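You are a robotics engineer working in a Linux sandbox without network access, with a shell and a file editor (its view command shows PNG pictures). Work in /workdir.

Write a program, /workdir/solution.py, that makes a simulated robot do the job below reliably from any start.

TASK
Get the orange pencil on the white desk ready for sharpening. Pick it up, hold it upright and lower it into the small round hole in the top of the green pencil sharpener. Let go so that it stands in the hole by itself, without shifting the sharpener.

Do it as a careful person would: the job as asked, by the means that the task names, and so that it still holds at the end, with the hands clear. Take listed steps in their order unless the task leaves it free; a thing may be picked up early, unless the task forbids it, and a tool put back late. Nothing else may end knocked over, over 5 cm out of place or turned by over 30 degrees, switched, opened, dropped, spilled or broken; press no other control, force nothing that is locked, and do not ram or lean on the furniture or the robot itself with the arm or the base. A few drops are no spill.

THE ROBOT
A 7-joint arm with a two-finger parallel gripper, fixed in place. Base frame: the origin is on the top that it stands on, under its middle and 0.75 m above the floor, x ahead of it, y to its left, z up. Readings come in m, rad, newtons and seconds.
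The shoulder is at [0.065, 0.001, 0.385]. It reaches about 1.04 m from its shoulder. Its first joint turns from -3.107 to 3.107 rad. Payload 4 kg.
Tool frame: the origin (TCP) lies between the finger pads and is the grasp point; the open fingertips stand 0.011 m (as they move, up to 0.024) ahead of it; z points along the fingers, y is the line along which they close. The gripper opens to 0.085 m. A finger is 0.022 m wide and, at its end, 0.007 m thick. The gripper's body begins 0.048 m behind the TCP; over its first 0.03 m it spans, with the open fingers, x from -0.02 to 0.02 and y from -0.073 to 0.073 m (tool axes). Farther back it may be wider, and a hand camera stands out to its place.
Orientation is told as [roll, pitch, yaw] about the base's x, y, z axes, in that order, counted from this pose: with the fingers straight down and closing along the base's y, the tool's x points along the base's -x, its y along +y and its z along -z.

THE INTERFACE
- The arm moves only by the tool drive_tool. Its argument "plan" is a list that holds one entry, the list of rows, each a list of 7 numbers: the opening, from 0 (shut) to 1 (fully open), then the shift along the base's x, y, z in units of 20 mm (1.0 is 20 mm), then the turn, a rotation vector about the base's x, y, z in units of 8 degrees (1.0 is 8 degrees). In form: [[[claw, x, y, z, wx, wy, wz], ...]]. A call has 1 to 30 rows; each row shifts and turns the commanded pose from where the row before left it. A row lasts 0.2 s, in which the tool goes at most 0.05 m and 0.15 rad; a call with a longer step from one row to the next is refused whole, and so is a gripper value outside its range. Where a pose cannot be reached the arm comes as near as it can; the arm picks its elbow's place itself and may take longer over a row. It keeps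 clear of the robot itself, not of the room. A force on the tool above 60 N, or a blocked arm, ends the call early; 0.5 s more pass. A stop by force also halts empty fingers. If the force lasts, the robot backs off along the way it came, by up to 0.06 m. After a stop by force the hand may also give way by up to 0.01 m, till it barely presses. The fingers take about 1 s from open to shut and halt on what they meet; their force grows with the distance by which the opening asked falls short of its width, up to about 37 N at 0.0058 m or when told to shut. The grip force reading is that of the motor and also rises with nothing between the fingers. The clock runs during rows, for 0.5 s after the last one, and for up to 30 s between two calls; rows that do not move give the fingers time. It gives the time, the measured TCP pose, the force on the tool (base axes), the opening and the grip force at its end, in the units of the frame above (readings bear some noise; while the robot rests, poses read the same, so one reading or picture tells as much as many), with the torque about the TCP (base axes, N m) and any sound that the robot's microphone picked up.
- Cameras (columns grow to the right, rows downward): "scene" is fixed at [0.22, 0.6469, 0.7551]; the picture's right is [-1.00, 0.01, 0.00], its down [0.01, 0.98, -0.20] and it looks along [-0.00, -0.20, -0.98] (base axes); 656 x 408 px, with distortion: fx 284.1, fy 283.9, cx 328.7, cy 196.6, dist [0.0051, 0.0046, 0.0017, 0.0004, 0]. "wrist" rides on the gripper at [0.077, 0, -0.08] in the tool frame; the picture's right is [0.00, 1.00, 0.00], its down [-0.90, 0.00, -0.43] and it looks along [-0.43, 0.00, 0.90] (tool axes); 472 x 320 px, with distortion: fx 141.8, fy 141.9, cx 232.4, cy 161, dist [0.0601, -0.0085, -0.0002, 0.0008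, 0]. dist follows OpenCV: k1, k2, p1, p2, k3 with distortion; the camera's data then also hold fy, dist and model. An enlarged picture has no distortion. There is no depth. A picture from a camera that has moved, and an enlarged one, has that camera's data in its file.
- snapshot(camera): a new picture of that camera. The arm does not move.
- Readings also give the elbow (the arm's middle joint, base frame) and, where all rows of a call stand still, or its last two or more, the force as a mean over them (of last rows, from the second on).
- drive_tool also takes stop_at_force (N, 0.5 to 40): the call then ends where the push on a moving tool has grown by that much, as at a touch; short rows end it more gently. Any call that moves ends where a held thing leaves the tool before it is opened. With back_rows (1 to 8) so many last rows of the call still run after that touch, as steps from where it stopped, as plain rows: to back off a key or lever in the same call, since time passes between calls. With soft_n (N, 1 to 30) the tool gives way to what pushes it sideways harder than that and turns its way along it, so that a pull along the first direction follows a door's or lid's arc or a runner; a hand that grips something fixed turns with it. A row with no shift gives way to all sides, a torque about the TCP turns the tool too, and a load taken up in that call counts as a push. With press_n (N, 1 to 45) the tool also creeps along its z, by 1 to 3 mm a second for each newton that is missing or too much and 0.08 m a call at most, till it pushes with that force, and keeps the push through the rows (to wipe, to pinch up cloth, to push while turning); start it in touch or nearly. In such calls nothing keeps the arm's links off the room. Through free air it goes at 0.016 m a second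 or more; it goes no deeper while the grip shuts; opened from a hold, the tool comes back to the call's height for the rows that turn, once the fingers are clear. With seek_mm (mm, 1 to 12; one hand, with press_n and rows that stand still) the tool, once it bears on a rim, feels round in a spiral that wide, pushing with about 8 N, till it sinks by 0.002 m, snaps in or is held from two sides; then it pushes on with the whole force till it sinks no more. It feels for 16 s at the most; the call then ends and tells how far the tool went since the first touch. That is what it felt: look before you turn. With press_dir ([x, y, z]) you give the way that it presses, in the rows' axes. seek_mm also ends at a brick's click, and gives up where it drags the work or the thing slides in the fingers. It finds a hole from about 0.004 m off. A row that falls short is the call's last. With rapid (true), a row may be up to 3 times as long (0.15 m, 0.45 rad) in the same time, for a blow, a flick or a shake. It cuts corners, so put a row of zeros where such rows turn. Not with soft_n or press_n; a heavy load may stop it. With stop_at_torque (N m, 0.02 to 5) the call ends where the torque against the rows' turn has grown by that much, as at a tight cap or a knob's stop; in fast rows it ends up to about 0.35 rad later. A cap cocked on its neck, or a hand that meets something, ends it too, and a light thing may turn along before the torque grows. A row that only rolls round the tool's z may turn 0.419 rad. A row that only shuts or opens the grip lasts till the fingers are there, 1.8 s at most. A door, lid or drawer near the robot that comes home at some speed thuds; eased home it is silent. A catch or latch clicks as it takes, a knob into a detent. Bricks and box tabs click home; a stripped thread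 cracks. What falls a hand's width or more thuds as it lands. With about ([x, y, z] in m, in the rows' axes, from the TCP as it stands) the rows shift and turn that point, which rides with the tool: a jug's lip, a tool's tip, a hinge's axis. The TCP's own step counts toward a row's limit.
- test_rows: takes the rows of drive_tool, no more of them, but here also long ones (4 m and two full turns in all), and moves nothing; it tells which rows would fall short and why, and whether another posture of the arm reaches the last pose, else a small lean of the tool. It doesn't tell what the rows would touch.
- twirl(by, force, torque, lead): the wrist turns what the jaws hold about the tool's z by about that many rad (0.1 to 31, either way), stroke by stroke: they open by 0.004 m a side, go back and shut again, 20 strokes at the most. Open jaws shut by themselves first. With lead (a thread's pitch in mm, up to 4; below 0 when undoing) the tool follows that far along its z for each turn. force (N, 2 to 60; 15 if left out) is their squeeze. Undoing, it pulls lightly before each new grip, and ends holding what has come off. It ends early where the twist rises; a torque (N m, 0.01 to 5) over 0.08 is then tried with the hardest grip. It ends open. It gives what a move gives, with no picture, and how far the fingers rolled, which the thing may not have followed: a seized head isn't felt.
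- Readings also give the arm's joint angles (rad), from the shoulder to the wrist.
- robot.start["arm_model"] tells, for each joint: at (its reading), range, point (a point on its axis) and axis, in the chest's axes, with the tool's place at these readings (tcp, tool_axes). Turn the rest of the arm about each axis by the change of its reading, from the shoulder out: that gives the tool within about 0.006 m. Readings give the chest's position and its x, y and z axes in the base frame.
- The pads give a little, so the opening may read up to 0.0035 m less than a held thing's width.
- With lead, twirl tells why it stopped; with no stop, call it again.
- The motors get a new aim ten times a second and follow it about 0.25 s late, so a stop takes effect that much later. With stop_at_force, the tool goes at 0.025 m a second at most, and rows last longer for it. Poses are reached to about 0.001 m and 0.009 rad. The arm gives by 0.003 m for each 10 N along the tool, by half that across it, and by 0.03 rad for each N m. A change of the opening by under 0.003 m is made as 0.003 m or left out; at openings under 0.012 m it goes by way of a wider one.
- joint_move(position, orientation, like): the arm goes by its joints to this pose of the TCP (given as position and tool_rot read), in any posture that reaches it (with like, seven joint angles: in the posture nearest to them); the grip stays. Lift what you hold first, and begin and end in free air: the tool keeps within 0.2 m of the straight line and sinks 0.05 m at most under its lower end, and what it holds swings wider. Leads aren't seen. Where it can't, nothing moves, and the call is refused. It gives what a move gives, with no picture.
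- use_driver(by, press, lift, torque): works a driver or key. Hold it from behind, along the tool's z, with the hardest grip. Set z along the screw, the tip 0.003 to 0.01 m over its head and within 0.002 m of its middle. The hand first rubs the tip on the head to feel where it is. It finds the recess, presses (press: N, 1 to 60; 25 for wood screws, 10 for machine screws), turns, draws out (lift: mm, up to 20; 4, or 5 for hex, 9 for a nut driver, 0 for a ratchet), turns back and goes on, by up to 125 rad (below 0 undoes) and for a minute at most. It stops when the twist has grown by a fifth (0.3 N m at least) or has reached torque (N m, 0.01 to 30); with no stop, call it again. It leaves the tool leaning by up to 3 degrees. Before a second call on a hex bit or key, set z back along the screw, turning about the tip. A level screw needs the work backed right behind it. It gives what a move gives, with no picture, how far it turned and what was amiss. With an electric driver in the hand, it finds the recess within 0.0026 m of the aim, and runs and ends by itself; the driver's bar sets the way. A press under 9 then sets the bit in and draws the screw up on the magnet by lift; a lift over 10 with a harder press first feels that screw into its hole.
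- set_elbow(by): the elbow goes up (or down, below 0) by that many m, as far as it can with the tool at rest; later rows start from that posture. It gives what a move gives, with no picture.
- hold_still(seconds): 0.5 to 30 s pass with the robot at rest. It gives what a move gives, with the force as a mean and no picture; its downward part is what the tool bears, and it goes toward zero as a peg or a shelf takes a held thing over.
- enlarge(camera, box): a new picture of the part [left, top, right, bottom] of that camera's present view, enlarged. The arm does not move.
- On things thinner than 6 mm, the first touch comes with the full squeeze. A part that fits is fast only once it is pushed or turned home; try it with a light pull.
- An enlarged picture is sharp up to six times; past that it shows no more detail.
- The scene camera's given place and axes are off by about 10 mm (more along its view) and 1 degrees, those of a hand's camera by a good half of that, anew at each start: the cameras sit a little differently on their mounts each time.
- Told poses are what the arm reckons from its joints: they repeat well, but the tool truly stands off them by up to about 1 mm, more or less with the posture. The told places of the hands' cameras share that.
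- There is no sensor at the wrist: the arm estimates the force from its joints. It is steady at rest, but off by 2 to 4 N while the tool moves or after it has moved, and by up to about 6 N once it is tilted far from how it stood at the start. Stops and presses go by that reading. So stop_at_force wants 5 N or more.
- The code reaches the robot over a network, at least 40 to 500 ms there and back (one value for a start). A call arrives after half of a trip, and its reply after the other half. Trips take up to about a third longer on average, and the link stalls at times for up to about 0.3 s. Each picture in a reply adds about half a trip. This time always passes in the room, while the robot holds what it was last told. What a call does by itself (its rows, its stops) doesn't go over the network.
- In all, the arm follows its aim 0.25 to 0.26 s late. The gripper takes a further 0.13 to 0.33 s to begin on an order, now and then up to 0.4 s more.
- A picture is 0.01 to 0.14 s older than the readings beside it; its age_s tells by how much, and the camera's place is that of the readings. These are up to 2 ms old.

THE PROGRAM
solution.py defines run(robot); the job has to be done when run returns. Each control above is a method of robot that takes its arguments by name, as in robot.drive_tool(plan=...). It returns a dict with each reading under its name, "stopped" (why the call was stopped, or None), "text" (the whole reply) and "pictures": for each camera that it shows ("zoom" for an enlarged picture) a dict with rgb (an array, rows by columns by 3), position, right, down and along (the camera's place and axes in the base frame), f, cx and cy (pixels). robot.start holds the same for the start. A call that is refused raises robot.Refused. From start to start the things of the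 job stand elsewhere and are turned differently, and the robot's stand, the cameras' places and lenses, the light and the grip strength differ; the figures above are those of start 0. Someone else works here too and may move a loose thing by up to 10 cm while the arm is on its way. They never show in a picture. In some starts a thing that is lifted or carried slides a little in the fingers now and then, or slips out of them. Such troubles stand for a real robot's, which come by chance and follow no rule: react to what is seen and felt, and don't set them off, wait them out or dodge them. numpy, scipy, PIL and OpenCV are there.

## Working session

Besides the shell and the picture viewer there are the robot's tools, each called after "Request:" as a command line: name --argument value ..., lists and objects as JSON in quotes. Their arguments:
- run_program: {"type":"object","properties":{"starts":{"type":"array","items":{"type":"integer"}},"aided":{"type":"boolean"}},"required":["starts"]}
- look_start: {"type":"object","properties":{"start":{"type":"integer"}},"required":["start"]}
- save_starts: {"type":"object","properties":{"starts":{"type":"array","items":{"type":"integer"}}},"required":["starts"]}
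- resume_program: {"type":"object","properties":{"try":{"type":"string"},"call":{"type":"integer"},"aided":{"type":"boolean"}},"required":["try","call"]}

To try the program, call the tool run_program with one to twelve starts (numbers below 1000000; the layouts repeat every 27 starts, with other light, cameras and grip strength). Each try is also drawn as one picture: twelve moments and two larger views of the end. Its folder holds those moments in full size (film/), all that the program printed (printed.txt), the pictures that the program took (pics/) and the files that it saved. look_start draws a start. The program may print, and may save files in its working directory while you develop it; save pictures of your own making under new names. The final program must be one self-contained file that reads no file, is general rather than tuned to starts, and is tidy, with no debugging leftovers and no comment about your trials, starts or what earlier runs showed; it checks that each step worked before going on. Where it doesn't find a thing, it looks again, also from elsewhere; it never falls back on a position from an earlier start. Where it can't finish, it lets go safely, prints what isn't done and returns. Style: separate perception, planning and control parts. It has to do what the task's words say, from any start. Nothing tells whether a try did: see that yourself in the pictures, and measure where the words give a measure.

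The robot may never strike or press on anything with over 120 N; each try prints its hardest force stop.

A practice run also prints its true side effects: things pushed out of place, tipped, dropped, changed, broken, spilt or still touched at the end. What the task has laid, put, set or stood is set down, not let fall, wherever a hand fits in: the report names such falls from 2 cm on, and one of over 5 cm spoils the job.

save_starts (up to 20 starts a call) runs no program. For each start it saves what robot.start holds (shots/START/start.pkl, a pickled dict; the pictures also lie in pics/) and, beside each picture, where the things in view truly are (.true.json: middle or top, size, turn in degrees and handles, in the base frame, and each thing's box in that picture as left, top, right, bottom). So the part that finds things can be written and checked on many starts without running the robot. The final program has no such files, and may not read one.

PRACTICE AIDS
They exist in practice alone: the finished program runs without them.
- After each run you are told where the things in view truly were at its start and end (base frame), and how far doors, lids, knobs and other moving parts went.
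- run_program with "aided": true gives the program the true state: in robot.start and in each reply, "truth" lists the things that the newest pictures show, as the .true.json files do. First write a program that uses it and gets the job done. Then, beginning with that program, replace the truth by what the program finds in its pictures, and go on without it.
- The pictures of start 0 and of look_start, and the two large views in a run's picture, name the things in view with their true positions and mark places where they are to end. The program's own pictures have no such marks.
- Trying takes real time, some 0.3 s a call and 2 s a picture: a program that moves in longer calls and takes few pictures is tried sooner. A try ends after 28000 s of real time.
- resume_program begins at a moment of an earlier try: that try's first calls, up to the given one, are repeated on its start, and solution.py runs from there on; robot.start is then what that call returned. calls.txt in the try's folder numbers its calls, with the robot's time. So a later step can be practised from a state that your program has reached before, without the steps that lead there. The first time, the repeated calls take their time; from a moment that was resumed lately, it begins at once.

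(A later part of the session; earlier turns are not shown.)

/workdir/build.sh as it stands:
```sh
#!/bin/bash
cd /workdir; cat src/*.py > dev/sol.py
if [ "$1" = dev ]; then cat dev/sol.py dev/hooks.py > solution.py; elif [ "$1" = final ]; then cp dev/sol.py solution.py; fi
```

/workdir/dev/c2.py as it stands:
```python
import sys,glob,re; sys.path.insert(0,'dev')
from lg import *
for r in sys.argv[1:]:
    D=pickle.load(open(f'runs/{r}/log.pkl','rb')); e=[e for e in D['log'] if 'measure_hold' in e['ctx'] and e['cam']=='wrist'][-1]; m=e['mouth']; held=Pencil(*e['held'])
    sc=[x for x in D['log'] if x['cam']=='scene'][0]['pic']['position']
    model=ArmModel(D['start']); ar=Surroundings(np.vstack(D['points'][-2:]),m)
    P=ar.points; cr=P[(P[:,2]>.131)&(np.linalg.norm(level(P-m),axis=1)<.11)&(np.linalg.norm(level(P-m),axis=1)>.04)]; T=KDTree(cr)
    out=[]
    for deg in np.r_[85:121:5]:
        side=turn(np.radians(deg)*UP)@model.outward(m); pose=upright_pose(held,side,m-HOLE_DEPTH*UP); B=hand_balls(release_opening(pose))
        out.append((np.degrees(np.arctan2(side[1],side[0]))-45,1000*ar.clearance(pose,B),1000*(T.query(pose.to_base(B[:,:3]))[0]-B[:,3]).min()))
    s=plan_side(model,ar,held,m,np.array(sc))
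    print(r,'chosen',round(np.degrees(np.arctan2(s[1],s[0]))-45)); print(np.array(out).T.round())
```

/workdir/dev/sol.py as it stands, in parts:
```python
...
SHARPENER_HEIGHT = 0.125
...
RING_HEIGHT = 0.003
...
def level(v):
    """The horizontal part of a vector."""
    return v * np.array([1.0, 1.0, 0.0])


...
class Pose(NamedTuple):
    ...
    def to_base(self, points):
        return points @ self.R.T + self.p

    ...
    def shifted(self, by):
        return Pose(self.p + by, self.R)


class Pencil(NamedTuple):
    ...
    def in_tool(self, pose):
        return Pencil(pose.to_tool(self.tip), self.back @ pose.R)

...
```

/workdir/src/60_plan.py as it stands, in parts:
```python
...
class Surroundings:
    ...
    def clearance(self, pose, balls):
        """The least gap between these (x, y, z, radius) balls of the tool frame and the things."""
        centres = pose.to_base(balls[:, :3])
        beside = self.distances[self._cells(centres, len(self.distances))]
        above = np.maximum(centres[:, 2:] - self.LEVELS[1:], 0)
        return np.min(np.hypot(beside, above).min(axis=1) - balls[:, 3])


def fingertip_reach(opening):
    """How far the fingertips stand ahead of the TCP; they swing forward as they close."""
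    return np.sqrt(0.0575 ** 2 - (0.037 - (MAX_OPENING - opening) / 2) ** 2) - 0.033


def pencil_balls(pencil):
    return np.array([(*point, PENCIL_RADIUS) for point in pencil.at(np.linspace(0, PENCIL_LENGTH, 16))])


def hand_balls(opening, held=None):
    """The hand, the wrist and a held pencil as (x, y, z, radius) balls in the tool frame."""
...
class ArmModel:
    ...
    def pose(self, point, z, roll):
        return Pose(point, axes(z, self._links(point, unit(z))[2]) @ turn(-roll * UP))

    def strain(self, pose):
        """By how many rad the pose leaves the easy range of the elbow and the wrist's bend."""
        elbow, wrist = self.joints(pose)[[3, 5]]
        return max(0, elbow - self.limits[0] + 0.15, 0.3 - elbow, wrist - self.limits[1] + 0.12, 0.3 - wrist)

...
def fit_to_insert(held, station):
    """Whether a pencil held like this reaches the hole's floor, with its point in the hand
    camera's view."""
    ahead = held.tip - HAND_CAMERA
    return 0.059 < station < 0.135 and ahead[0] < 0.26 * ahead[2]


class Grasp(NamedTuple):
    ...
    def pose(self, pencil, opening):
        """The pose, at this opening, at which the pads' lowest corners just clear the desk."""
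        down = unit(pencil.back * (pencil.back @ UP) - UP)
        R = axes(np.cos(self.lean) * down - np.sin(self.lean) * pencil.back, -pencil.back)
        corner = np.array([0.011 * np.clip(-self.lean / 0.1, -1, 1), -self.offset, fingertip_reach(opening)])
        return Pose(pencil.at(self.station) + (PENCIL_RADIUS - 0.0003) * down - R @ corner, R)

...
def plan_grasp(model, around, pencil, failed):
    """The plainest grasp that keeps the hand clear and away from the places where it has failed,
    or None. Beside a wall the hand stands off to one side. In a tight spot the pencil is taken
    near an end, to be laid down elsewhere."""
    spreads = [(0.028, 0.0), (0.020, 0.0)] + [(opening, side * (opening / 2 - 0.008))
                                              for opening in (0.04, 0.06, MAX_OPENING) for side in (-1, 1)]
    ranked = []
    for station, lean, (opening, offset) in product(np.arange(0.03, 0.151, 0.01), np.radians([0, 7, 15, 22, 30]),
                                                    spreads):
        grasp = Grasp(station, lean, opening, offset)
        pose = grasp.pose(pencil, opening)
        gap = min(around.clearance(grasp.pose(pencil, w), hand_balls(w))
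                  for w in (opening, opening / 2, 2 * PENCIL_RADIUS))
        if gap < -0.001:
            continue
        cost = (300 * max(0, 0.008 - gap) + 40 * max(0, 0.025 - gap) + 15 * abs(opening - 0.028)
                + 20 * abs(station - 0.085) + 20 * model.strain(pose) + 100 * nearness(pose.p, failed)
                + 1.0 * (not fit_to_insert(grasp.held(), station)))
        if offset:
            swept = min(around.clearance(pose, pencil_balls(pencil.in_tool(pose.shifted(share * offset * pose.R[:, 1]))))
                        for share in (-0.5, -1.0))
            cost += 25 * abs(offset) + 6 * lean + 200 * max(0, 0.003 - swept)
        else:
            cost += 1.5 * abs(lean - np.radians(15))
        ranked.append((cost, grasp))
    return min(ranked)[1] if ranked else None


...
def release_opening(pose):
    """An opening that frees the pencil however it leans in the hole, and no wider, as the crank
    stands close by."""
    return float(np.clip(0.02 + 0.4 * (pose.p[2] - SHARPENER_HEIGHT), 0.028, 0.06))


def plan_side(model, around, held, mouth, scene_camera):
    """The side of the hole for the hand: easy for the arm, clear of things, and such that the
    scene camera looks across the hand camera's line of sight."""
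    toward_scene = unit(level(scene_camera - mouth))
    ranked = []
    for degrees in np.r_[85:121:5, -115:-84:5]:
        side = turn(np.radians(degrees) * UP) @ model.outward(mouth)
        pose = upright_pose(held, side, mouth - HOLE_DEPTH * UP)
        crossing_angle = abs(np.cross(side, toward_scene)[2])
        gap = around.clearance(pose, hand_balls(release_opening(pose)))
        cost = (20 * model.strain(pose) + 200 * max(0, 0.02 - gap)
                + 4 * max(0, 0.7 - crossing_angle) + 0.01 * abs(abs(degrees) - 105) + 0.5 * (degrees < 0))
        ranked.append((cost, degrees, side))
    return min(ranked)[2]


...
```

```bash
cd /workdir && cat src/40_pencil.py; cat dev/say.sh; cat dev/lg.py
```

```text
# ------------------------------------------------------------------------------------------------
# Perception: the pencil
# ------------------------------------------------------------------------------------------------

def spot_pencils(view, around, height=PENCIL_RADIUS, most=3):
    """Rough guesses at a lying pencil, likeliest first: thin orange bars between pale sides.
    Which end is the point is left open."""
    step, side, third = 0.002, 6, 18
    grid = level_grid(level(around) + height * UP, 0.6, step)
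    size = len(grid)
    middle = ((size - 1) / 2,) * 2
    orange = orangeness(view.colours(grid)) * view.shows(grid).astype(np.float32)
    best, heading = np.zeros_like(orange), np.zeros_like(orange)
    for degrees in range(0, 180, 3):
        spin = cv2.getRotationMatrix2D(middle, degrees, 1.0)
        bars = cv2.blur(cv2.warpAffine(orange, spin, (size, size)), (third + 1, 3))
        sides = np.maximum(np.roll(bars, side, 0), np.roll(bars, -side, 0))
        ridge = bars - sides - np.maximum(sides - 0.08, 0)
        thirds = np.stack([np.roll(ridge, shift, 1) for shift in (-third, 0, third)])
        score = np.minimum(thirds.mean(axis=0), 2 * thirds.min(axis=0))
        score = cv2.warpAffine(score, spin, (size, size), flags=cv2.WARP_INVERSE_MAP | cv2.INTER_LINEAR)
        heading[score > best] = np.radians(degrees)
        best = np.maximum(best, score)
    guesses = []
    while len(guesses) < most and best.max() > 0.06:
        row, col = np.unravel_index(np.argmax(best), best.shape)
        back = np.array([np.cos(heading[row, col]), np.sin(heading[row, col]), 0.0])
        guesses.append(Pencil(grid[row, col] - back * PENCIL_LENGTH / 2, back))
        best[np.linalg.norm(grid - grid[row, col], axis=-1) < 0.06] = 0
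    return guesses


def strip_points(view, pencil, stations, offsets):
    """Points beside the pencil's axis, square to the line of sight: one row for each station."""
    across = unit(np.cross(pencil.back, pencil.middle - view.pose.p))
    return pencil.at(stations)[:, None] + offsets[:, None] * across


class Trace(NamedTuple):
    """What one picture shows of the pencil: the pencil as it would be at the guessed distance
    from the camera, and the first and last point of its axis that were seen."""
    view: View
    pencil: Pencil
    seen: np.ndarray


def trace_barrel(view, guess, reach, last=PAINT_TO):
    """Follow the orange barrel within reach of a guess, up to `last` from the point. Its colour
    tells where it runs; as highlights can bleach it, its outline is any pair of sharp edges."""
    step, count = 0.0002, 40
    half = round(PENCIL_RADIUS / step)
    stations, rows = np.linspace(PAINT_FROM + 0.004, last - 0.003, count), np.arange(count)
    offsets = np.arange(-reach - 3 * PENCIL_RADIUS, reach + 3 * PENCIL_RADIUS, step)
    points = strip_points(view, guess, stations, offsets)
    rgb = np.mean([view.colours(points + shift * guess.back) for shift in (-0.0005, 0.0, 0.0005)], axis=0)

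    def lines_between(firsts, lasts):
        ends = np.array(list(product(firsts, lasts)))
        return np.linspace(ends[:, 0], ends[:, 1], count, axis=1).round().astype(int)

    orange = np.clip(orangeness(rgb), -0.05, 0.35) * view.shows(points)
    core = ndimage.uniform_filter1d(orange, 3 * half // 2, axis=1)
    flank = ndimage.uniform_filter1d(orange, half // 2, axis=1)
    ridge = core - np.maximum(np.roll(flank, 3 * half // 2, 1), np.roll(flank, -3 * half // 2, 1))
    columns = range(2 * half + 2, len(offsets) - 2 * half - 2, 3)
    lines = lines_between(columns, columns)
    line = lines[np.argmax(np.maximum(ridge[rows, lines], 0).sum(axis=1))]
    shown = rows[ridge[rows, line] > 0.07]
    if len(shown) < 12:
        return None

    change = np.linalg.norm(ndimage.gaussian_filter1d(np.sqrt(rgb + 10), 1.5, axis=1, order=1), axis=-1)
    change = np.sqrt(change)
    play = np.arange(-12, 13)
    lines = lines_between(line[0] + play, line[-1] + play)
    scores = [change[shown, lines[:, shown] - width].sum(axis=1) * change[shown, lines[:, shown] + width].sum(axis=1)
              for width in range(half - 2, half + 4)]
    line = lines[np.argmax(np.max(scores, axis=0) * ridge[shown, lines[:, shown]].sum(axis=1))]
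    axis = np.linspace(points[0, line[0]], points[-1, line[-1]], count)
    back = unit(axis[-1] - axis[0])
    return Trace(view, Pencil(axis[0] - stations[0] * back, back), axis[shown[[0, -1]]])


def find_point(view, pencil, reach):
    """The place on or just beside a pencil's supposed axis that shows dark lead, then even tan
    wood, then paint of another tint. None if there is no such place within reach of its point."""
    step = 0.0002
    stations = np.arange(-reach - LEAD_LENGTH, reach + PAINT_FROM + 0.01, step)
    points = strip_points(view, pencil, stations, np.arange(-0.007, 0.007, step))
    rgb = cv2.blur(view.colours(points), (3, 1))
    count = round(2 * reach / step)

    def over(image, first, last, combine=np.mean):
        """For each place of the point, the image's value between these distances from it."""
        windows = np.lib.stride_tricks.sliding_window_view(image, round((last - first) / step), axis=0)
        return combine(windows, axis=-1)[round((LEAD_LENGTH + first) / step):][:count]

    red = rgb[..., 0] + 10
    tint = rgb[..., 1:] / red[..., None]
    lead = over(red, -0.0022, -0.0006) < 0.65 * over(red, 0.003, 0.012)
    wood = over(orangeness(rgb) * view.shows(points), 0.002, 0.012, np.min) > 0.17
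    paint = np.linalg.norm(over(tint, PAINT_FROM - 0.004, PAINT_FROM) - over(tint, PAINT_FROM, PAINT_FROM + 0.004),
                           axis=-1) > 0.04
    contrast = 1 - over(red, -0.0016, 0) / over(red, 0, 0.0016)
    score = (contrast - 2 * over(tint, 0.003, 0.012, np.std).sum(axis=-1)) * (lead & wood & paint)
    if score.max() < 0.27:
        return None
    row = score.max(axis=1).argmax()
    weights = np.maximum(score[row] - 0.6 * score.max(), 0)
    return weights @ points[row + round(LEAD_LENGTH / step)] / weights.sum()


def slide_to_fit(view, pencil, scales):
    """Slide a traced pencil along itself until wood, paint, ferrule and rubber lie where the
    picture has them. Gives the misfit (0 is perfect), the pencil and its apparent scale."""
    step, reach = 0.0005, 0.06
    stations = np.arange(-0.04 - reach, scales[-1] * PENCIL_LENGTH + 0.02 + reach, step)
    offsets = PENCIL_RADIUS * np.r_[-2.0, 2.0, np.linspace(-0.7, 0.7, 5)]
    points = strip_points(view, pencil, stations, offsets)
    coloured = np.clip(ndimage.uniform_filter1d(orangeness(view.colours(points)), 3, axis=0) / 0.12 - 0.5, 0, 1)
    beside, along = coloured[:, :2].mean(axis=1), coloured[:, 2:].max(axis=1)
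    seen = view.shows(points[:, 4])
    model_at = np.arange(-0.028, PENCIL_LENGTH + 0.012, step)
    outside = (model_at < -LEAD_LENGTH) | (model_at > PENCIL_LENGTH)
    model = ((model_at > 0.001) & (model_at < PAINT_TO)) | ((model_at > RUBBER_FROM) & ~outside)
    shifts = np.arange(-reach, reach, step)
    fits = []
    for scale in scales:
        at = shifts[:, None] + scale * model_at
        error = np.interp(at, stations, along) - np.where(outside, np.interp(at, stations, beside), model)
        misfit = np.mean(np.where(np.interp(at, stations, seen) > 0.5, error ** 2, 0.2 * ~outside), axis=1)
        fits.append((misfit.min(), shifts[np.argmin(misfit)], scale))
    misfit, shift, scale = min(fits)
    return misfit, Pencil(pencil.at(shift), pencil.back), scale


def trace_whole(view, guess, reach=0.02):
    """Trace a pencil that shows from end to end, and tell its point from its rubber."""
    trace = trace_barrel(view, guess, reach)
    if trace is None:
        return None
    flipped = Pencil(trace.pencil.at(PENCIL_LENGTH), -trace.pencil.back)
    fits = sorted((slide_to_fit(view, way, np.arange(0.86, 1.2, 0.01)) for way in (trace.pencil, flipped)),
                  key=lambda fit: fit[0])
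    (misfit, pencil, scale), (other_misfit, _, _) = fits
    in_view = view.shows(pencil.at(np.array([0.0, scale * PENCIL_LENGTH]))).all()
    if not in_view or misfit > 0.04 or other_misfit - misfit < 0.025:
        return None
    nearer = Pencil(view.pose.p + (pencil.tip - view.pose.p) / scale, pencil.back)
    return trace_barrel(view, nearer, 0.003)


def trace_front(view, guess, station):
    """Trace the pencil from its point to `station`, where it passes between the pads."""
    tip = find_point(view, guess, 0.035)
    if tip is None:
        return None
    return Trace(view, Pencil(tip, unit(guess.at(station) - tip)), np.array([tip, guess.at(station)]))


def lay_like(trace, like=ON_DESK):
    """The traced pencil, if it rests on the same plane as the pencil `like`."""
    normal = axes(like.back, UP)[:, 0]
    eye = trace.view.pose.p
    rays = trace.pencil.at(np.array([0.0, PENCIL_LENGTH / 2])) - eye
    tip, middle = eye + rays * ((like.tip - eye) @ normal / (rays @ normal))[:, None]
    return Pencil(tip, unit(middle - tip))


def trace_standing(view, mouth):
    """Whether the orange barrel rises from the mouth of the hole, about upright."""
    trace = trace_barrel(view, Pencil(mouth - 0.012 * UP, UP), 0.022, 0.12)
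    return (trace is not None and np.linalg.norm(trace.pencil.at(0.012) - mouth) < 0.007
            and angle(trace.pencil.back, UP) < np.radians(14))


def fit_pencil(traces, prior, doubt):
    """The pencil that fits the traces, of which the first also fixes its point. `doubt` tells how
    far the prior may be off: sideways, in m, at the station `doubt[0]`, and in rad."""
    station, sideways, turned = doubt
    basis = axes(prior.back, np.cross(prior.back, traces[0].view.pose.p - prior.tip))

    def pencil_of(x):
        back = unit(basis @ np.r_[x[3:], 1.0])
        return Pencil(prior.at(station) + basis @ x[:3] - station * back, back)

    def residuals(x):
        pencil = pencil_of(x)
        parts = [x[:2] / sideways, x[3:] / turned]
        for view, _, points in traces:
            across = unit(np.cross(pencil.back, points - view.pose.p))
            parts.append(across @ (pencil.tip - view.pose.p) / 0.0003)
        view, seen, _ = traces[0]
        ray = unit(seen.tip - view.pose.p)
        lengthwise = unit(pencil.back - ray * (ray @ pencil.back))
        return np.concatenate(parts + [[lengthwise @ (pencil.tip - seen.tip) / 0.0005]])

    return pencil_of(least_squares(residuals, np.zeros(5), x_scale=[0.001] * 3 + [0.01] * 2).x)


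#!/bin/bash
for r in "$@"; do echo "== $r"; grep -v '^  #\|^\.\.\.\|check_by\|fit_pencil\|^$\|lies_between_fingers True\|calibrate_hand\|A step failed\|confirm_mouth' runs/$r/printed.txt | sed -e 's/ mid \[[^]]*\]//g' -e 's/| base[^|]*|/|/' | cut -c1-220; done
import pickle,sys
sys.path.insert(0,'/workdir/dev')
from sol import *
from sheet import sheet
np.set_printoptions(precision=2,suppress=True,linewidth=170)
def load(r): return pickle.load(open(f'runs/{r}/log.pkl','rb'))['log']
def V(e): return View(e['pic'],e['mount'],e['gains'])
def sel(L,ctx,cam='wrist',kind='enlarge'): return [e for e in L if e['ctx'].endswith(ctx) and e['cam']==cam and e['kind']==kind]
def truth(e,name): return next((t for t in e['truth'] or [] if t['name']==name),None)
```

```bash
cd /workdir && python - <<'E'
import re
p='src/60_plan.py'; s=open(p).read()
s=s.replace('''        return np.min(np.hypot(beside, above).min(axis=1) - balls[:, 3])
''','''        return np.min(np.hypot(beside, above).min(axis=1) - balls[:, 3])

    def crank_clearance(self, pose, balls):
        """The least gap between these balls and what rises above the sharpener's top beside it."""
        from_hole = np.linalg.norm(level(self.points - self.mouth), axis=1)
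        high = self.points[:, 2] > SHARPENER_HEIGHT + 2 * RING_HEIGHT
        distances, _ = KDTree(self.points[high & (from_hole > 0.04)]).query(pose.to_base(balls[:, :3]))
        return np.min(distances - balls[:, 3])
''')
s=s.replace('''        gap = around.clearance(pose, hand_balls(release_opening(pose)))
        cost = (20 * model.strain(pose) + 200 * max(0, 0.02 - gap)
                + 4''','''        balls = hand_balls(release_opening(pose))
        cost = (20 * model.strain(pose) + 200 * max(0, 0.02 - around.clearance(pose, balls))
                + 300 * max(0, 0.015 - around.crank_clearance(pose, balls))
                + 4''')
s=s.replace('''            swept = min(around.clearance(pose, pencil_balls(pencil.in_tool(pose.shifted(share * offset * pose.R[:, 1]))))
                        for share in (-0.5, -1.0))
''','''            drawn = [pencil.in_tool(pose.shifted(-share * offset * pose.R[:, 1])) for share in (0.5, 1.0)]
            swept = min(around.clearance(pose, pencil_balls(way)) for way in drawn)
''')
s=s.replace("return 0.059 < station < 0.135","return 0.056 < station < 0.135")
open(p,'w').write(s)
E
./build.sh dev; python -c "
from scipy.spatial import KDTree; import numpy as np
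print(KDTree(np.empty((0,3))).query(np.zeros((2,3))))"
ls runs | tail -30
for r in 013_start60 013_start23 013_start25 013_start26 013_start54 013_start56 013_start57 015_start33 015_start64 015_start58 015_start75 015_start78 015_start59 015_start63 015_start65 015_start69 015_start70 015_start79 015_start81; do grep -h plan_side runs/$r/printed.txt | tail -1; python dev/c2.py $r; done
```

```text
(array([inf, inf]), array([0, 0]))
012_start34
012_start36
012_start37
012_start40
012_start41
012_start44
012_start46
012_start48
012_start49
013_start23
013_start25
013_start26
013_start31
013_start54
013_start56
013_start57
013_start60
014_start31
015_start33
015_start58
015_start59
015_start63
015_start64
015_start65
015_start69
015_start70
015_start75
015_start78
015_start79
015_start81
* plan_side az-45 119 scene az-45 96
013_start60 chosen 114
[[ 99. 104. 109. 114. 119. 124. 129. 134.]
 [ -4.  -4.  -4.  -4.  -4.  -4.  -4.  -4.]
 [ 23.  21.  18.  15.  12.   9.   7.   6.]]
* plan_side az-45 101 scene az-45 20
013_start23 chosen 116
[[ 101.  106.  111.  116.  121.  126.  131. -224.]
 [   5.    5.    5.    5.    5.    1.   -1.   -5.]
 [  21.   19.   17.   15.   12.    9.    7.    6.]]
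* plan_side az-45 -76 scene az-45 12
013_start25 chosen -81
[[ 109.  114.  119.  124.  129.  134. -221. -216.]
 [  13.   12.    6.    4.    3.    3.    3.    3.]
 [  36.   35.   34.   32.   31.   31.   30.   31.]]
* plan_side az-45 -82 scene az-45 40
013_start26 chosen 118
[[ 108.  113.  118.  123.  128.  133. -222. -217.]
 [   6.    6.    6.    5.   -1.   -4.   -5.   -5.]
 [  21.   19.   16.   13.   11.    9.    8.    8.]]
* plan_side az-45 121 scene az-45 70
013_start54 chosen 121
[[ 101.  106.  111.  116.  121.  126.  131. -224.]
 [  28.   28.   29.   28.   28.   29.   28.   29.]
 [  58.   58.   58.   58.   59.   59.   59.   60.]]
* plan_side az-45 -66 scene az-45 87
013_start56 chosen 119
[[ 104.  109.  114.  119.  124.  129.  134. -221.]
 [   5.    5.    5.    5.    5.   -1.   -4.   -5.]
 [  23.   21.   19.   16.   13.   11.    9.    8.]]
* plan_side az-45 -66 scene az-45 85
013_start57 chosen 119
[[ 104.  109.  114.  119.  124.  129.  134. -221.]
 [   6.    6.    6.    6.    4.   -1.   -5.   -4.]
 [  23.   22.   19.   16.   14.   12.    9.    6.]]
* plan_side az-45 124 scene az-45 79
015_start33 chosen 119
[[ 99. 104. 109. 114. 119. 124. 129. 134.]
 [  5.   5.   5.   5.   5.   5.   1.  -4.]
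 [ 24.  22.  20.  18.  15.  13.   9.   5.]]
* plan_side az-45 -81 scene az-45 -5
015_start64 chosen -81
[[ 109.  114.  119.  124.  129.  134. -221. -216.]
 [  14.   11.    5.    3.   -2.   -3.   -3.   -3.]
 [  33.   31.   28.   25.   23.   22.   22.   23.]]
* plan_side az-45 119 scene az-45 54
015_start58 chosen 114
[[ 99. 104. 109. 114. 119. 124. 129. 134.]
 [  4.   4.   4.   4.   4.   4.  -1.  -5.]
 [ 24.  22.  20.  18.  15.  12.  10.   8.]]
* plan_side az-45 126 scene az-45 46
015_start75 chosen 111
[[ 106.  111.  116.  121.  126.  131. -224. -219.]
 [  -8.   -8.   -8.   -8.   -8.   -8.   -8.   -8.]
 [  20.   17.   13.    8.    3.   -1.   -3.   -2.]]
* plan_side az-45 116 scene az-45 -5
015_start78 chosen 121
[[ 106.  111.  116.  121.  126.  131. -224. -219.]
 [   8.    8.    8.    8.    4.    0.   -3.   -5.]
 [  23.   21.   19.   16.   14.   12.   10.    9.]]
* plan_side az-45 119 scene az-45 53
015_start59 chosen 119
[[ 99. 104. 109. 114. 119. 124. 129. 134.]
 [ 23.  23.  23.  23.  23.  22.  23.  24.]
 [ 50.  50.  50.  50.  51.  51.  52.  53.]]
* plan_side az-45 -64 scene az-45 77
015_start63 chosen -64
[[ 106.  111.  116.  121.  126.  131. -224. -219.]
 [  16.   13.   10.    7.    4.    3.    3.   -1.]
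 [  28.   26.   24.   22.   21.   20.   19.   17.]]
* plan_side az-45 129 scene az-45 68
015_start65 chosen 114
[[ 109.  114.  119.  124.  129.  134. -221. -216.]
 [  -0.   -0.   -0.   -0.   -0.   -4.   -8.   -5.]
 [  19.   15.   11.    6.    3.   -2.   -6.   -4.]]
* plan_side az-45 -84 scene az-45 77
015_start69 chosen -84
[[ 106.  111.  116.  121.  126.  131. -224. -219.]
 [  14.   11.    8.    5.    3.   -0.   -3.   -2.]
 [  34.   32.   31.   29.   27.   25.   24.   24.]]
* plan_side az-45 111 scene az-45 46
015_start70 chosen 111
[[ 106.  111.  116.  121.  126.  131. -224. -219.]
 [  12.   12.   10.    7.    5.   -1.   -5.   -5.]
 [  20.   18.   15.   13.   11.    8.    6.    6.]]
* plan_side az-45 -81 scene az-45 41
015_start79 chosen -81
[[ 109.  114.  119.  124.  129.  134. -221. -216.]
 [  13.   12.    6.    4.    3.    3.    2.    4.]
 [  34.   33.   32.   31.   29.   28.   28.   29.]]
* plan_side az-45 101 scene az-45 5
015_start81 chosen 106
[[ 101.  106.  111.  116.  121.  126.  131. -224.]
 [  17.   17.   16.   14.   10.    5.    0.   -5.]
 [  29.   29.   28.   27.   25.   23.   21.   20.]]
```

```bash
cd /workdir && head -c 300 solution.py && python -c "import ast;ast.parse(open('solution.py').read())"
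```

```text
"""Stand the orange pencil, point down, in the hole of the green sharpener.

Perception finds the sharpener's ring, the pencil and the things around them, and corrects the
cameras' mounts. Planning chooses a grasp, a side to insert from and the routes between them.
Control carries the steps out and 
```

Request:
run_program --starts '[100,101,102,103,104,105,106,107,108,109,110,111]'

```text
start 100: the program ran to its end; ended at 90 s after 98 calls; force stops 0; side effects: none; picture: runs/016_start100/film.png
truly, at the start (base frame, m): pencil middle [0.383, 0.442, 0.004], turned 154.0 degrees; sharpener hole top [0.23, 0.371, 0.085], turned 45.0 degrees; paper floor lamp middle [0.481, -0.155, 0.105], turned -45.0 degrees; sharpener crank middle [0.188, 0.33, 0.122], turned to 0.0 degrees (shut 0.0, open 360.0); pencil sharpener middle [0.23, 0.371, 0.063], turned -135.0 degrees; banded card bundle middle [0.56, 0.465, 0.025], turned -143.0 degrees; book middle [0.804, -0.13, 0.412], turned -135.0 degrees; banded card bundle middle [0.536, 0.497, 0.025], turned -143.0 degrees
truly, at the end (base frame, m): pencil middle [0.228, 0.365, 0.171], turned 63.0 degrees; sharpener hole top [0.23, 0.371, 0.085], turned 45.0 degrees; sharpener crank middle [0.188, 0.33, 0.122], turned to 0.0 degrees (shut 0.0, open 360.0); pencil sharpener middle [0.23, 0.371, 0.063], turned -135.0 degrees; shavings drawer middle [0.204, 0.397, 0.028], slid to 0.0 (shut 0.0, open 0.052); eraser middle [0.318, 0.601, 0.006], turned -115.0 degrees
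truly, parts that move: sharpener crank turns from 0 (shut) to 360 (open) degrees: 0 at the start, 0 to 0 on the way, 0 at the end; shavings drawer slides from 0 (shut) to 52 (open) mm: 0 at the start, 0 to 0 on the way, 0 at the end






















































































































































































































































































































































































































































































































































































































































































































































































































































































































































































































































































































































































































































































































































































































































































































































































































































































































































































































































































































































































































































































































































































































































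
































































































































































































































































































































SUMMARY None

start 101: the program ran to its end; ended at 179 s after 183 calls; force stops 0; side effects: none; picture: runs/016_start101/film.png
truly, at the start (base frame, m): pencil middle [0.44, 0.619, 0.004], turned -128.0 degrees; sharpener hole top [0.265, 0.407, 0.085], turned 45.0 degrees; paper floor lamp middle [0.516, -0.12, 0.105], turned -45.0 degrees; sharpener crank middle [0.223, 0.365, 0.122], turned to 0.0 degrees (shut 0.0, open 360.0); book middle [0.861, -0.087, 0.414], turned -135.0 degrees; book middle [0.874, -0.074, 0.412], turned -135.0 degrees; pencil sharpener middle [0.265, 0.407, 0.063], turned -135.0 degrees
truly, at the end (base frame, m): pencil middle [0.261, 0.41, 0.171], turned -39.0 degrees; sharpener hole top [0.265, 0.407, 0.085], turned 45.0 degrees; sharpener crank middle [0.223, 0.365, 0.122], turned to -0.0 degrees (shut 0.0, open 360.0); pencil sharpener middle [0.265, 0.407, 0.063], turned -135.0 degrees; shavings drawer middle [0.239, 0.432, 0.028], slid to 0.0 (shut 0.0, open 0.052); eraser middle [0.353, 0.636, 0.006], turned -115.0 degrees
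truly, parts that move: sharpener crank turns from 0 (shut) to 360 (open) degrees: 0 at the start, 0 to 0 on the way, -0 at the end; shavings drawer slides from 0 (shut) to 52 (open) mm: 0 at the start, 0 to 0 on the way, 0 at the end; desk left drawer slides from 0 (shut) to 320 (open) mm: 0 at the start, 0 to 0 on the way, 0 at the end; desk right drawer slides from 0 (shut) to 320 (open) mm: 0 at the start, 0 to 0 on the way, 0 at the end


































































































































































































































































































































































































































































































































































































































































































































































































































































































































































































































































































































































































































































































































































































































































































































































































































































































































































































































































































































































































































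










































































































































































































































































































































































































































































SUMMARY ['the hole did not show under the pencil', "the pencil's point does not show"]

start 102: the program ran to its end; ended at 611 s after 514 calls; force stops 0; side effects: none; picture: runs/016_start102/film.png
truly, at the start (base frame, m): pencil middle [0.379, 0.666, 0.004], turned 127.0 degrees; sharpener hole top [0.23, 0.371, 0.085], turned 45.0 degrees; sharpener crank middle [0.188, 0.33, 0.122], turned to 0.0 degrees (shut 0.0, open 360.0)
truly, at the end (base frame, m): pencil middle [0.225, 0.369, 0.171], turned 33.0 degrees; sharpener hole top [0.23, 0.371, 0.085], turned 45.0 degrees; sharpener crank middle [0.188, 0.33, 0.122], turned to -0.0 degrees (shut 0.0, open 360.0); pencil sharpener middle [0.23, 0.371, 0.063], turned -135.0 degrees; shavings drawer middle [0.204, 0.397, 0.028], slid to -0.0 (shut 0.0, open 0.052); eraser middle [0.318, 0.601, 0.006], turned -115.0 degrees
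truly, parts that move: sharpener crank turns from 0 (shut) to 360 (open) degrees: 0 at the start, 0 to 0 on the way, -0 at the end; shavings drawer slides from 0 (shut) to 52 (open) mm: 0 at the start, 0 to 0 on the way, -0 at the end; desk left drawer slides from 0 (shut) to 320 (open) mm: 0 at the start, 0 to 0 on the way, 0 at the end











































































































































































































































































































































































































































































































































































































































































































































































































































































































































































































































































































































































































































































































































































































































































































































































































































































































































































































































































































































































































































































































































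







































































































































SUMMARY ['the pencil does not stay in place', 'the pencil does not stay in place', 'the pencil does not stay in place', 'the pencil does not stay in place', 'the pencil does not stay in place', 'the pencil does not stay in place', 'the pencil does not stay in place', 'the pencil does not stay in place']

start 103: the program ran to its end; ended at 93 s after 97 calls; force stops 0; side effects: none; picture: runs/016_start103/film.png
truly, at the start (base frame, m): pencil middle [0.301, 0.679, 0.004], turned 62.0 degrees; sharpener hole top [0.23, 0.371, 0.085], turned 45.0 degrees; sharpener crank middle [0.188, 0.33, 0.122], turned to 0.0 degrees (shut 0.0, open 360.0); pencil sharpener middle [0.23, 0.371, 0.063], turned -135.0 degrees; shavings drawer middle [0.204, 0.397, 0.028], slid to 0.0 (shut 0.0, open 0.052); eraser middle [0.318, 0.601, 0.006], turned -115.0 degrees
truly, at the end (base frame, m): pencil middle [0.241, 0.371, 0.17], turned 180.0 degrees; sharpener hole top [0.23, 0.371, 0.085], turned 45.0 degrees; sharpener crank middle [0.188, 0.33, 0.122], turned to 0.0 degrees (shut 0.0, open 360.0); pencil sharpener middle [0.23, 0.371, 0.063], turned -135.0 degrees; shavings drawer middle [0.204, 0.397, 0.028], slid to -0.0 (shut 0.0, open 0.052); eraser middle [0.318, 0.601, 0.006], turned -115.0 degrees
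truly, parts that move: sharpener crank turns from 0 (shut) to 360 (open) degrees: 0 at the start, 0 to 0 on the way, 0 at the end; shavings drawer slides from 0 (shut) to 52 (open) mm: 0 at the start, 0 to 0 on the way, -0 at the end





















































































































































































































































































































































































































































































































































































































































































































































































































































































































































































































































































































































































































































































































































































































































































































































































































































































































































































































































































































































































































































































































































































































































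

































































































































































































































































































































SUMMARY None

start 104: the program ran to its end; ended at 254 s after 195 calls; force stops 0; side effects: none; picture: runs/016_start104/film.png
truly, at the start (base frame, m): pencil middle [0.411, 0.495, 0.004], turned -135.0 degrees; sharpener hole top [0.23, 0.301, 0.085], turned 45.0 degrees; paper floor lamp middle [0.481, -0.226, 0.105], turned -45.0 degrees; sharpener crank middle [0.188, 0.259, 0.122], turned to 0.0 degrees (shut 0.0, open 360.0); pencil sharpener middle [0.23, 0.301, 0.063], turned -135.0 degrees
truly, at the end (base frame, m): pencil middle [0.221, 0.304, 0.17], turned -23.0 degrees; sharpener hole top [0.23, 0.301, 0.085], turned 45.0 degrees; sharpener crank middle [0.188, 0.259, 0.122], turned to -0.0 degrees (shut 0.0, open 360.0); pencil sharpener middle [0.23, 0.301, 0.063], turned -135.0 degrees; shavings drawer middle [0.204, 0.326, 0.028], slid to 0.0 (shut 0.0, open 0.052); eraser middle [0.318, 0.53, 0.006], turned -115.0 degrees
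truly, parts that move: sharpener crank turns from 0 (shut) to 360 (open) degrees: 0 at the start, 0 to 0 on the way, -0 at the end; shavings drawer slides from 0 (shut) to 52 (open) mm: 0 at the start, 0 to 0 on the way, 0 at the end





















































































































































































































































































































































































































































































































































































































































































































































































































































































































































































































































































































































































































































































































































































































































































































































































































































































































































































































































































































































































































































































































































































































































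

















































































































































































































































SUMMARY ['the hole did not show under the pencil', 'the hole did not show under the pencil']

start 105: the program ran to its end; ended at 150 s after 148 calls; force stops 0; side effects: none; picture: runs/016_start105/film.png
truly, at the start (base frame, m): pencil middle [0.368, 0.653, 0.004], turned -30.0 degrees; sharpener hole top [0.23, 0.371, 0.085], turned 45.0 degrees; sharpener crank middle [0.188, 0.33, 0.122], turned to 0.0 degrees (shut 0.0, open 360.0); pencil sharpener middle [0.23, 0.371, 0.063], turned -135.0 degrees
truly, at the end (base frame, m): pencil middle [0.231, 0.366, 0.171], turned 103.0 degrees; sharpener hole top [0.23, 0.371, 0.085], turned 45.0 degrees; sharpener crank middle [0.188, 0.33, 0.122], turned to 0.0 degrees (shut 0.0, open 360.0); pencil sharpener middle [0.23, 0.371, 0.063], turned -135.0 degrees; shavings drawer middle [0.204, 0.397, 0.028], slid to 0.0 (shut 0.0, open 0.052); banded card bundle middle [0.56, 0.465, 0.025], turned -143.0 degrees; banded card bundle middle [0.536, 0.497, 0.025], turned -143.0 degrees; banded card bundle middle [0.512, 0.529, 0.025], turned -143.0 degrees; card tray middle [0.537, 0.495, 0.025], turned -143.0 degrees; banded card bundle middle [0.488, 0.56, 0.025], turned -143.0 degrees
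truly, parts that move: sharpener crank turns from 0 (shut) to 360 (open) degrees: 0 at the start, 0 to 0 on the way, 0 at the end; shavings drawer slides from 0 (shut) to 52 (open) mm: 0 at the start, 0 to 0 on the way, 0 at the end






















































































































































































































































































































































































































































































































































































































































































































































































































































































































































































































































































































































































































































































































































































































































































































































































































































































































































































































































































































































































































































































































































































































































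
































































































































































































































































































































SUMMARY None

start 106: the program ran to its end; ended at 125 s after 113 calls; force stops 0; side effects: none; picture: runs/016_start106/film.png
truly, at the start (base frame, m): pencil middle [0.313, 0.659, 0.004], turned -28.0 degrees; sharpener hole top [0.194, 0.336, 0.085], turned 45.0 degrees; sharpener crank middle [0.153, 0.294, 0.122], turned to 0.0 degrees (shut 0.0, open 360.0); pencil sharpener middle [0.194, 0.336, 0.063], turned -135.0 degrees; shavings drawer middle [0.169, 0.362, 0.028], slid to 0.0 (shut 0.0, open 0.052); banded card bundle middle [0.477, 0.493, 0.025], turned -143.0 degrees; banded card bundle middle [0.501, 0.461, 0.025], turned -143.0 degrees; banded card bundle middle [0.453, 0.525, 0.025], turned -143.0 degrees; banded card bundle middle [0.525, 0.429, 0.025], turned -143.0 degrees; card tray middle [0.502, 0.46, 0.025], turned -143.0 degrees; eraser middle [0.283, 0.566, 0.006], turned -115.0 degrees
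truly, at the end (base frame, m): pencil middle [0.19, 0.335, 0.171], turned 7.0 degrees; sharpener hole top [0.194, 0.336, 0.085], turned 45.0 degrees; sharpener crank middle [0.153, 0.294, 0.122], turned to -0.0 degrees (shut 0.0, open 360.0); pencil sharpener middle [0.194, 0.336, 0.063], turned -135.0 degrees; shavings drawer middle [0.169, 0.362, 0.028], slid to 0.0 (shut 0.0, open 0.052); banded card bundle middle [0.501, 0.461, 0.025], turned -143.0 degrees; banded card bundle middle [0.525, 0.429, 0.025], turned -143.0 degrees; banded card bundle middle [0.477, 0.493, 0.025], turned -143.0 degrees; card tray middle [0.502, 0.46, 0.025], turned -143.0 degrees; banded card bundle middle [0.453, 0.525, 0.025], turned -143.0 degrees; eraser middle [0.283, 0.566, 0.006], turned -115.0 degrees
truly, parts that move: sharpener crank turns from 0 (shut) to 360 (open) degrees: 0 at the start, 0 to 0 on the way, -0 at the end; shavings drawer slides from 0 (shut) to 52 (open) mm: 0 at the start, 0 to 0 on the way, 0 at the end













































































































































































































































































































































































































































































































































































































































































































































































































































































































































































































































































































































































































































































































































































































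









































































































































































































































































































































































































































































































































































































































































































































































































































































































































































































































































































































































SUMMARY None

start 107: the program ran to its end; ended at 113 s after 103 calls; force stops 0; side effects: none; picture: runs/016_start107/film.png
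truly, at the start (base frame, m): pencil middle [0.354, 0.4, 0.004], turned -82.0 degrees; sharpener hole top [0.194, 0.336, 0.085], turned 45.0 degrees; sharpener crank middle [0.153, 0.294, 0.122], turned to 0.0 degrees (shut 0.0, open 360.0); pencil sharpener middle [0.194, 0.336, 0.063], turned -135.0 degrees; shavings drawer middle [0.169, 0.362, 0.028], slid to 0.0 (shut 0.0, open 0.052)
truly, at the end (base frame, m): pencil middle [0.192, 0.328, 0.171], turned 66.0 degrees; sharpener hole top [0.194, 0.336, 0.085], turned 45.0 degrees; sharpener crank middle [0.153, 0.294, 0.122], turned to -0.0 degrees (shut 0.0, open 360.0); pencil sharpener middle [0.194, 0.336, 0.063], turned -135.0 degrees; shavings drawer middle [0.169, 0.362, 0.028], slid to 0.0 (shut 0.0, open 0.052); eraser middle [0.283, 0.566, 0.006], turned -115.0 degrees
truly, parts that move: sharpener crank turns from 0 (shut) to 360 (open) degrees: 0 at the start, 0 to 0 on the way, -0 at the end; shavings drawer slides from 0 (shut) to 52 (open) mm: 0 at the start, 0 to 0 on the way, 0 at the end

























































































































































































































































































































































































































































































































































































































































































































































































































































































































































































































































































































































































































































































































































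





























































































































































































































































































































































































































































































































































































































































































































































































































































































































































































































































































































































































































SUMMARY None

start 108: the program ran to its end; ended at 119 s after 126 calls; force stops 0; side effects: none; picture: runs/016_start108/film.png
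truly, at the start (base frame, m): pencil middle [0.359, 0.621, 0.004], turned -18.0 degrees; sharpener hole top [0.23, 0.301, 0.085], turned 45.0 degrees; banded card bundle middle [0.56, 0.394, 0.025], turned -143.0 degrees; banded card bundle middle [0.536, 0.426, 0.025], turned -143.0 degrees; sharpener crank middle [0.188, 0.259, 0.122], turned to 0.0 degrees (shut 0.0, open 360.0); card tray middle [0.537, 0.424, 0.025], turned -143.0 degrees; pencil sharpener middle [0.23, 0.301, 0.063], turned -135.0 degrees; banded card bundle middle [0.512, 0.458, 0.025], turned -143.0 degrees; paper floor lamp middle [0.481, -0.226, 0.105], turned -45.0 degrees; banded card bundle middle [0.488, 0.49, 0.025], turned -143.0 degrees
truly, at the end (base frame, m): pencil middle [0.231, 0.305, 0.171], turned -131.0 degrees; sharpener hole top [0.23, 0.301, 0.085], turned 45.0 degrees; sharpener crank middle [0.188, 0.259, 0.122], turned to -0.0 degrees (shut 0.0, open 360.0); pencil sharpener middle [0.23, 0.301, 0.063], turned -135.0 degrees; shavings drawer middle [0.204, 0.326, 0.028], slid to 0.0 (shut 0.0, open 0.052); eraser middle [0.318, 0.53, 0.006], turned -115.0 degrees
truly, parts that move: sharpener crank turns from 0 (shut) to 360 (open) degrees: 0 at the start, 0 to 0 on the way, -0 at the end; shavings drawer slides from 0 (shut) to 52 (open) mm: 0 at the start, 0 to 0 on the way, 0 at the end









































































































































































































































































































































































































































































































































































































































































































































































































































































































































































































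













































































































































































































































































































































































































































































































































































































































































































































































































































































































































































































































































































































































































































































































































































































































































































































































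SUMMARY None

start 109: the program ran to its end; ended at 105 s after 96 calls; force stops 0; side effects: none; picture: runs/016_start109/film.png
truly, at the start (base frame, m): pencil middle [0.402, 0.496, 0.004], turned -140.0 degrees; sharpener hole top [0.3, 0.371, 0.085], turned 45.0 degrees; paper floor lamp middle [0.552, -0.155, 0.105], turned -45.0 degrees; sharpener crank middle [0.259, 0.33, 0.122], turned to 0.0 degrees (shut 0.0, open 360.0); pencil sharpener middle [0.3, 0.371, 0.063], turned -135.0 degrees
truly, at the end (base frame, m): pencil middle [0.306, 0.377, 0.17], turned -130.0 degrees; sharpener hole top [0.3, 0.371, 0.085], turned 45.0 degrees; sharpener crank middle [0.259, 0.33, 0.122], turned to -0.0 degrees (shut 0.0, open 360.0); pencil sharpener middle [0.3, 0.371, 0.063], turned -135.0 degrees; shavings drawer middle [0.275, 0.397, 0.028], slid to 0.0 (shut 0.0, open 0.052)
truly, parts that move: sharpener crank turns from 0 (shut) to 360 (open) degrees: 0 at the start, 0 to 0 on the way, -0 at the end; shavings drawer slides from 0 (shut) to 52 (open) mm: 0 at the start, 0 to 0 on the way, 0 at the end












































































































































































































































































































































































































































































































































































































































































































































































































































































































































































































































































































































































































































































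










































































































































































































































































































































































































































































































































































































































































































































































































































































































































































































































































































































































































































































































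SUMMARY None

start 110: the program ran to its end; ended at 95 s after 104 calls; force stops 0; side effects: none; picture: runs/016_start110/film.png
truly, at the start (base frame, m): pencil middle [0.412, 0.435, 0.004], turned -44.0 degrees; sharpener hole top [0.265, 0.407, 0.085], turned 45.0 degrees; sharpener crank middle [0.223, 0.365, 0.122], turned to 0.0 degrees (shut 0.0, open 360.0); pencil sharpener middle [0.265, 0.407, 0.063], turned -135.0 degrees; shavings drawer middle [0.239, 0.432, 0.028], slid to 0.0 (shut 0.0, open 0.052); eraser middle [0.354, 0.636, 0.006], turned -115.0 degrees; banded card bundle middle [0.547, 0.564, 0.025], turned -143.0 degrees; banded card bundle middle [0.572, 0.532, 0.025], turned -143.0 degrees; banded card bundle middle [0.523, 0.596, 0.025], turned -143.0 degrees; banded card bundle middle [0.596, 0.5, 0.025], turned -143.0 degrees; card tray middle [0.573, 0.53, 0.025], turned -143.0 degrees
truly, at the end (base frame, m): pencil middle [0.272, 0.402, 0.17], turned 139.0 degrees; sharpener hole top [0.265, 0.407, 0.085], turned 45.0 degrees; sharpener crank middle [0.223, 0.365, 0.122], turned to 0.0 degrees (shut 0.0, open 360.0); pencil sharpener middle [0.265, 0.407, 0.063], turned -135.0 degrees; shavings drawer middle [0.239, 0.432, 0.028], slid to -0.0 (shut 0.0, open 0.052); eraser middle [0.354, 0.636, 0.006], turned -115.0 degrees
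truly, parts that move: sharpener crank turns from 0 (shut) to 360 (open) degrees: 0 at the start, 0 to 0 on the way, 0 at the end; shavings drawer slides from 0 (shut) to 52 (open) mm: 0 at the start, 0 to 0 on the way, -0 at the end; desk left drawer slides from 0 (shut) to 320 (open) mm: 0 at the start, 0 to 0 on the way, 0 at the end; desk right drawer slides from 0 (shut) to 320 (open) mm: 0 at the start, 0 to 0 on the way, 0 at the end


































































































































































































































































































































































































































































































































































































































































































































































































































































































































































































































































































































































































































































































































































































































































































































































































































































































































































































































































































































































































































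




















































































































































































































































































































































































































































































































































SUMMARY None

start 111: the program ran to its end; ended at 964 s after 739 calls; force stops 0; side effects: floor lamp was pushed out of place; pencil was dropped, not set down; picture: runs/016_start111/film.png
truly, at the start (base frame, m): pencil middle [0.44, 0.609, 0.004], turned -130.0 degrees; sharpener hole top [0.265, 0.407, 0.085], turned 45.0 degrees; paper floor lamp middle [0.516, -0.12, 0.105], turned -45.0 degrees; sharpener crank middle [0.223, 0.365, 0.122], turned to 0.0 degrees (shut 0.0, open 360.0)
truly, at the end (base frame, m): sharpener hole top [0.265, 0.407, 0.085], turned 45.0 degrees; paper floor lamp middle [0.617, -0.193, 0.112], turned -45.0 degrees; book middle [0.814, -0.127, 0.416], turned -135.0 degrees; book middle [0.836, -0.121, 0.417], turned -135.0 degrees; book middle [0.839, -0.095, 0.412], turned -135.0 degrees; book middle [0.861, -0.087, 0.414], turned -135.0 degrees; book middle [0.874, -0.074, 0.412], turned -135.0 degrees; book middle [0.802, -0.12, 0.641], turned -135.0 degrees; book middle [0.809, -0.107, 0.643], turned -135.0 degrees
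truly, parts that move: sharpener crank turns from 0 (shut) to 360 (open) degrees: 0 at the start, 0 to 0 on the way, 0 at the end; shavings drawer slides from 0 (shut) to 52 (open) mm: 0 at the start, 0 to 0 on the way, 0 at the end






















































































































































































































































































































































































































































































































































































































































































































































































































































































































































































































































































































































































































































































































































































































































































































































































































































































































































































































































































































































































































































































































































































































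SUMMARY ['the hole did not show under the pencil', 'the hole did not show under the pencil', 'stopped in row 8: the held thing left the too', 'the pencil was not found', 'the pencil was not found', 'the pencil was not found', 'the pencil was not found', 'the pencil was not found', 'the pencil was not found', 'the pencil was not found', 'the pencil was not found']
```

```bash
cd /workdir && dev/say.sh 016_start111 | head -60; grep -n '^  #' runs/016_start111/printed.txt | sed -n '1,400p' | grep -n -i 'stopped\|left\|sound' | cut -c1-260 | head
```

```text
== 016_start111
* calibrate mount [-3.6 -8.6  3.6 10.4  2.5 -4.3] mouth [263.4 406.2 125.2]
* find_pencil tip [379.  541.2   3.7] back [642.8 766.1   0. ]
* plan_grasp st 0.060 lean 7 w 0.028 off 0.000 gap 0.0154
* plan_grasp st 0.060 lean 7 w 0.028 off 0.000 gap 0.0154
* approach tip [381.4 541.9   3.7] back [651.1 759.    0. ]
* pick held tip [47.5  1.8 27.7] back [-992.1  -30.9 -121.6] | tip-mouth [118.5 138.  -90.8] 
* plan_side az-45 103 scene az-45 110
* measure_hold held tip [48.7  1.9 27.8] back [-992.   -32.7 -121.5] | tip-mouth [-48.7  12.7 248.2] 
* plan_side az-45 103 scene az-45 110
* lay_down 
* find_pencil tip [254.2 589.7   3.7] back [ 681.8 -731.5    0. ]
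* plan_grasp st 0.070 lean 7 w 0.028 off 0.000 gap 0.0220
* plan_grasp st 0.070 lean 7 w 0.028 off 0.000 gap 0.0220
* approach tip [256.4 591.1   3.7] back [ 676.1 -736.8    0. ]
* pick held tip [56.2  0.8 28.7] back [-992.   -11.1 -125.7] | tip-mouth [ -5.1 184.  -90.6] 
* plan_side az-45 103 scene az-45 110
* TROUBLE in ['insert', 'line_up'] stopped in row 8: the held thing left the tool; the commanded pose is now the measured one
* TROUBLE in ['survey', 'find_pencil'] the pencil was not found
* TROUBLE in ['survey', 'find_pencil'] the pencil was not found
* TROUBLE in ['survey', 'find_pencil'] the pencil was not found
* TROUBLE in ['survey', 'find_pencil'] the pencil was not found
* TROUBLE in ['survey', 'find_pencil'] the pencil was not found
* TROUBLE in ['survey', 'find_pencil'] the pencil was not found
* TROUBLE in ['survey', 'find_pencil'] the pencil was not found
* TROUBLE in ['survey', 'find_pencil'] the pencil was not found
Not done: the pencil is not standing in the sharpener.
SUMMARY ['the hole did not show under the pencil', 'the hole did not show under the pencil', 'stopped in row 8: the held thing left the too', 'the pencil was not found', 'the pencil was not found', 'the pencil was not fo
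66:103:  #150 ['line_up'] rows 8 t 201.1 p [326.7 539.8 266.1] F [1.0, 1.8, -2.6] w 0.0000/35 q [1.09, 0.78, -0.02, 1.14, 0.01, 1.18, 1.28] model [1.12, 1.2, 1.29] stopped in row 8: the held thing left the tool; the commanded pose is now the measured one ['hea
```

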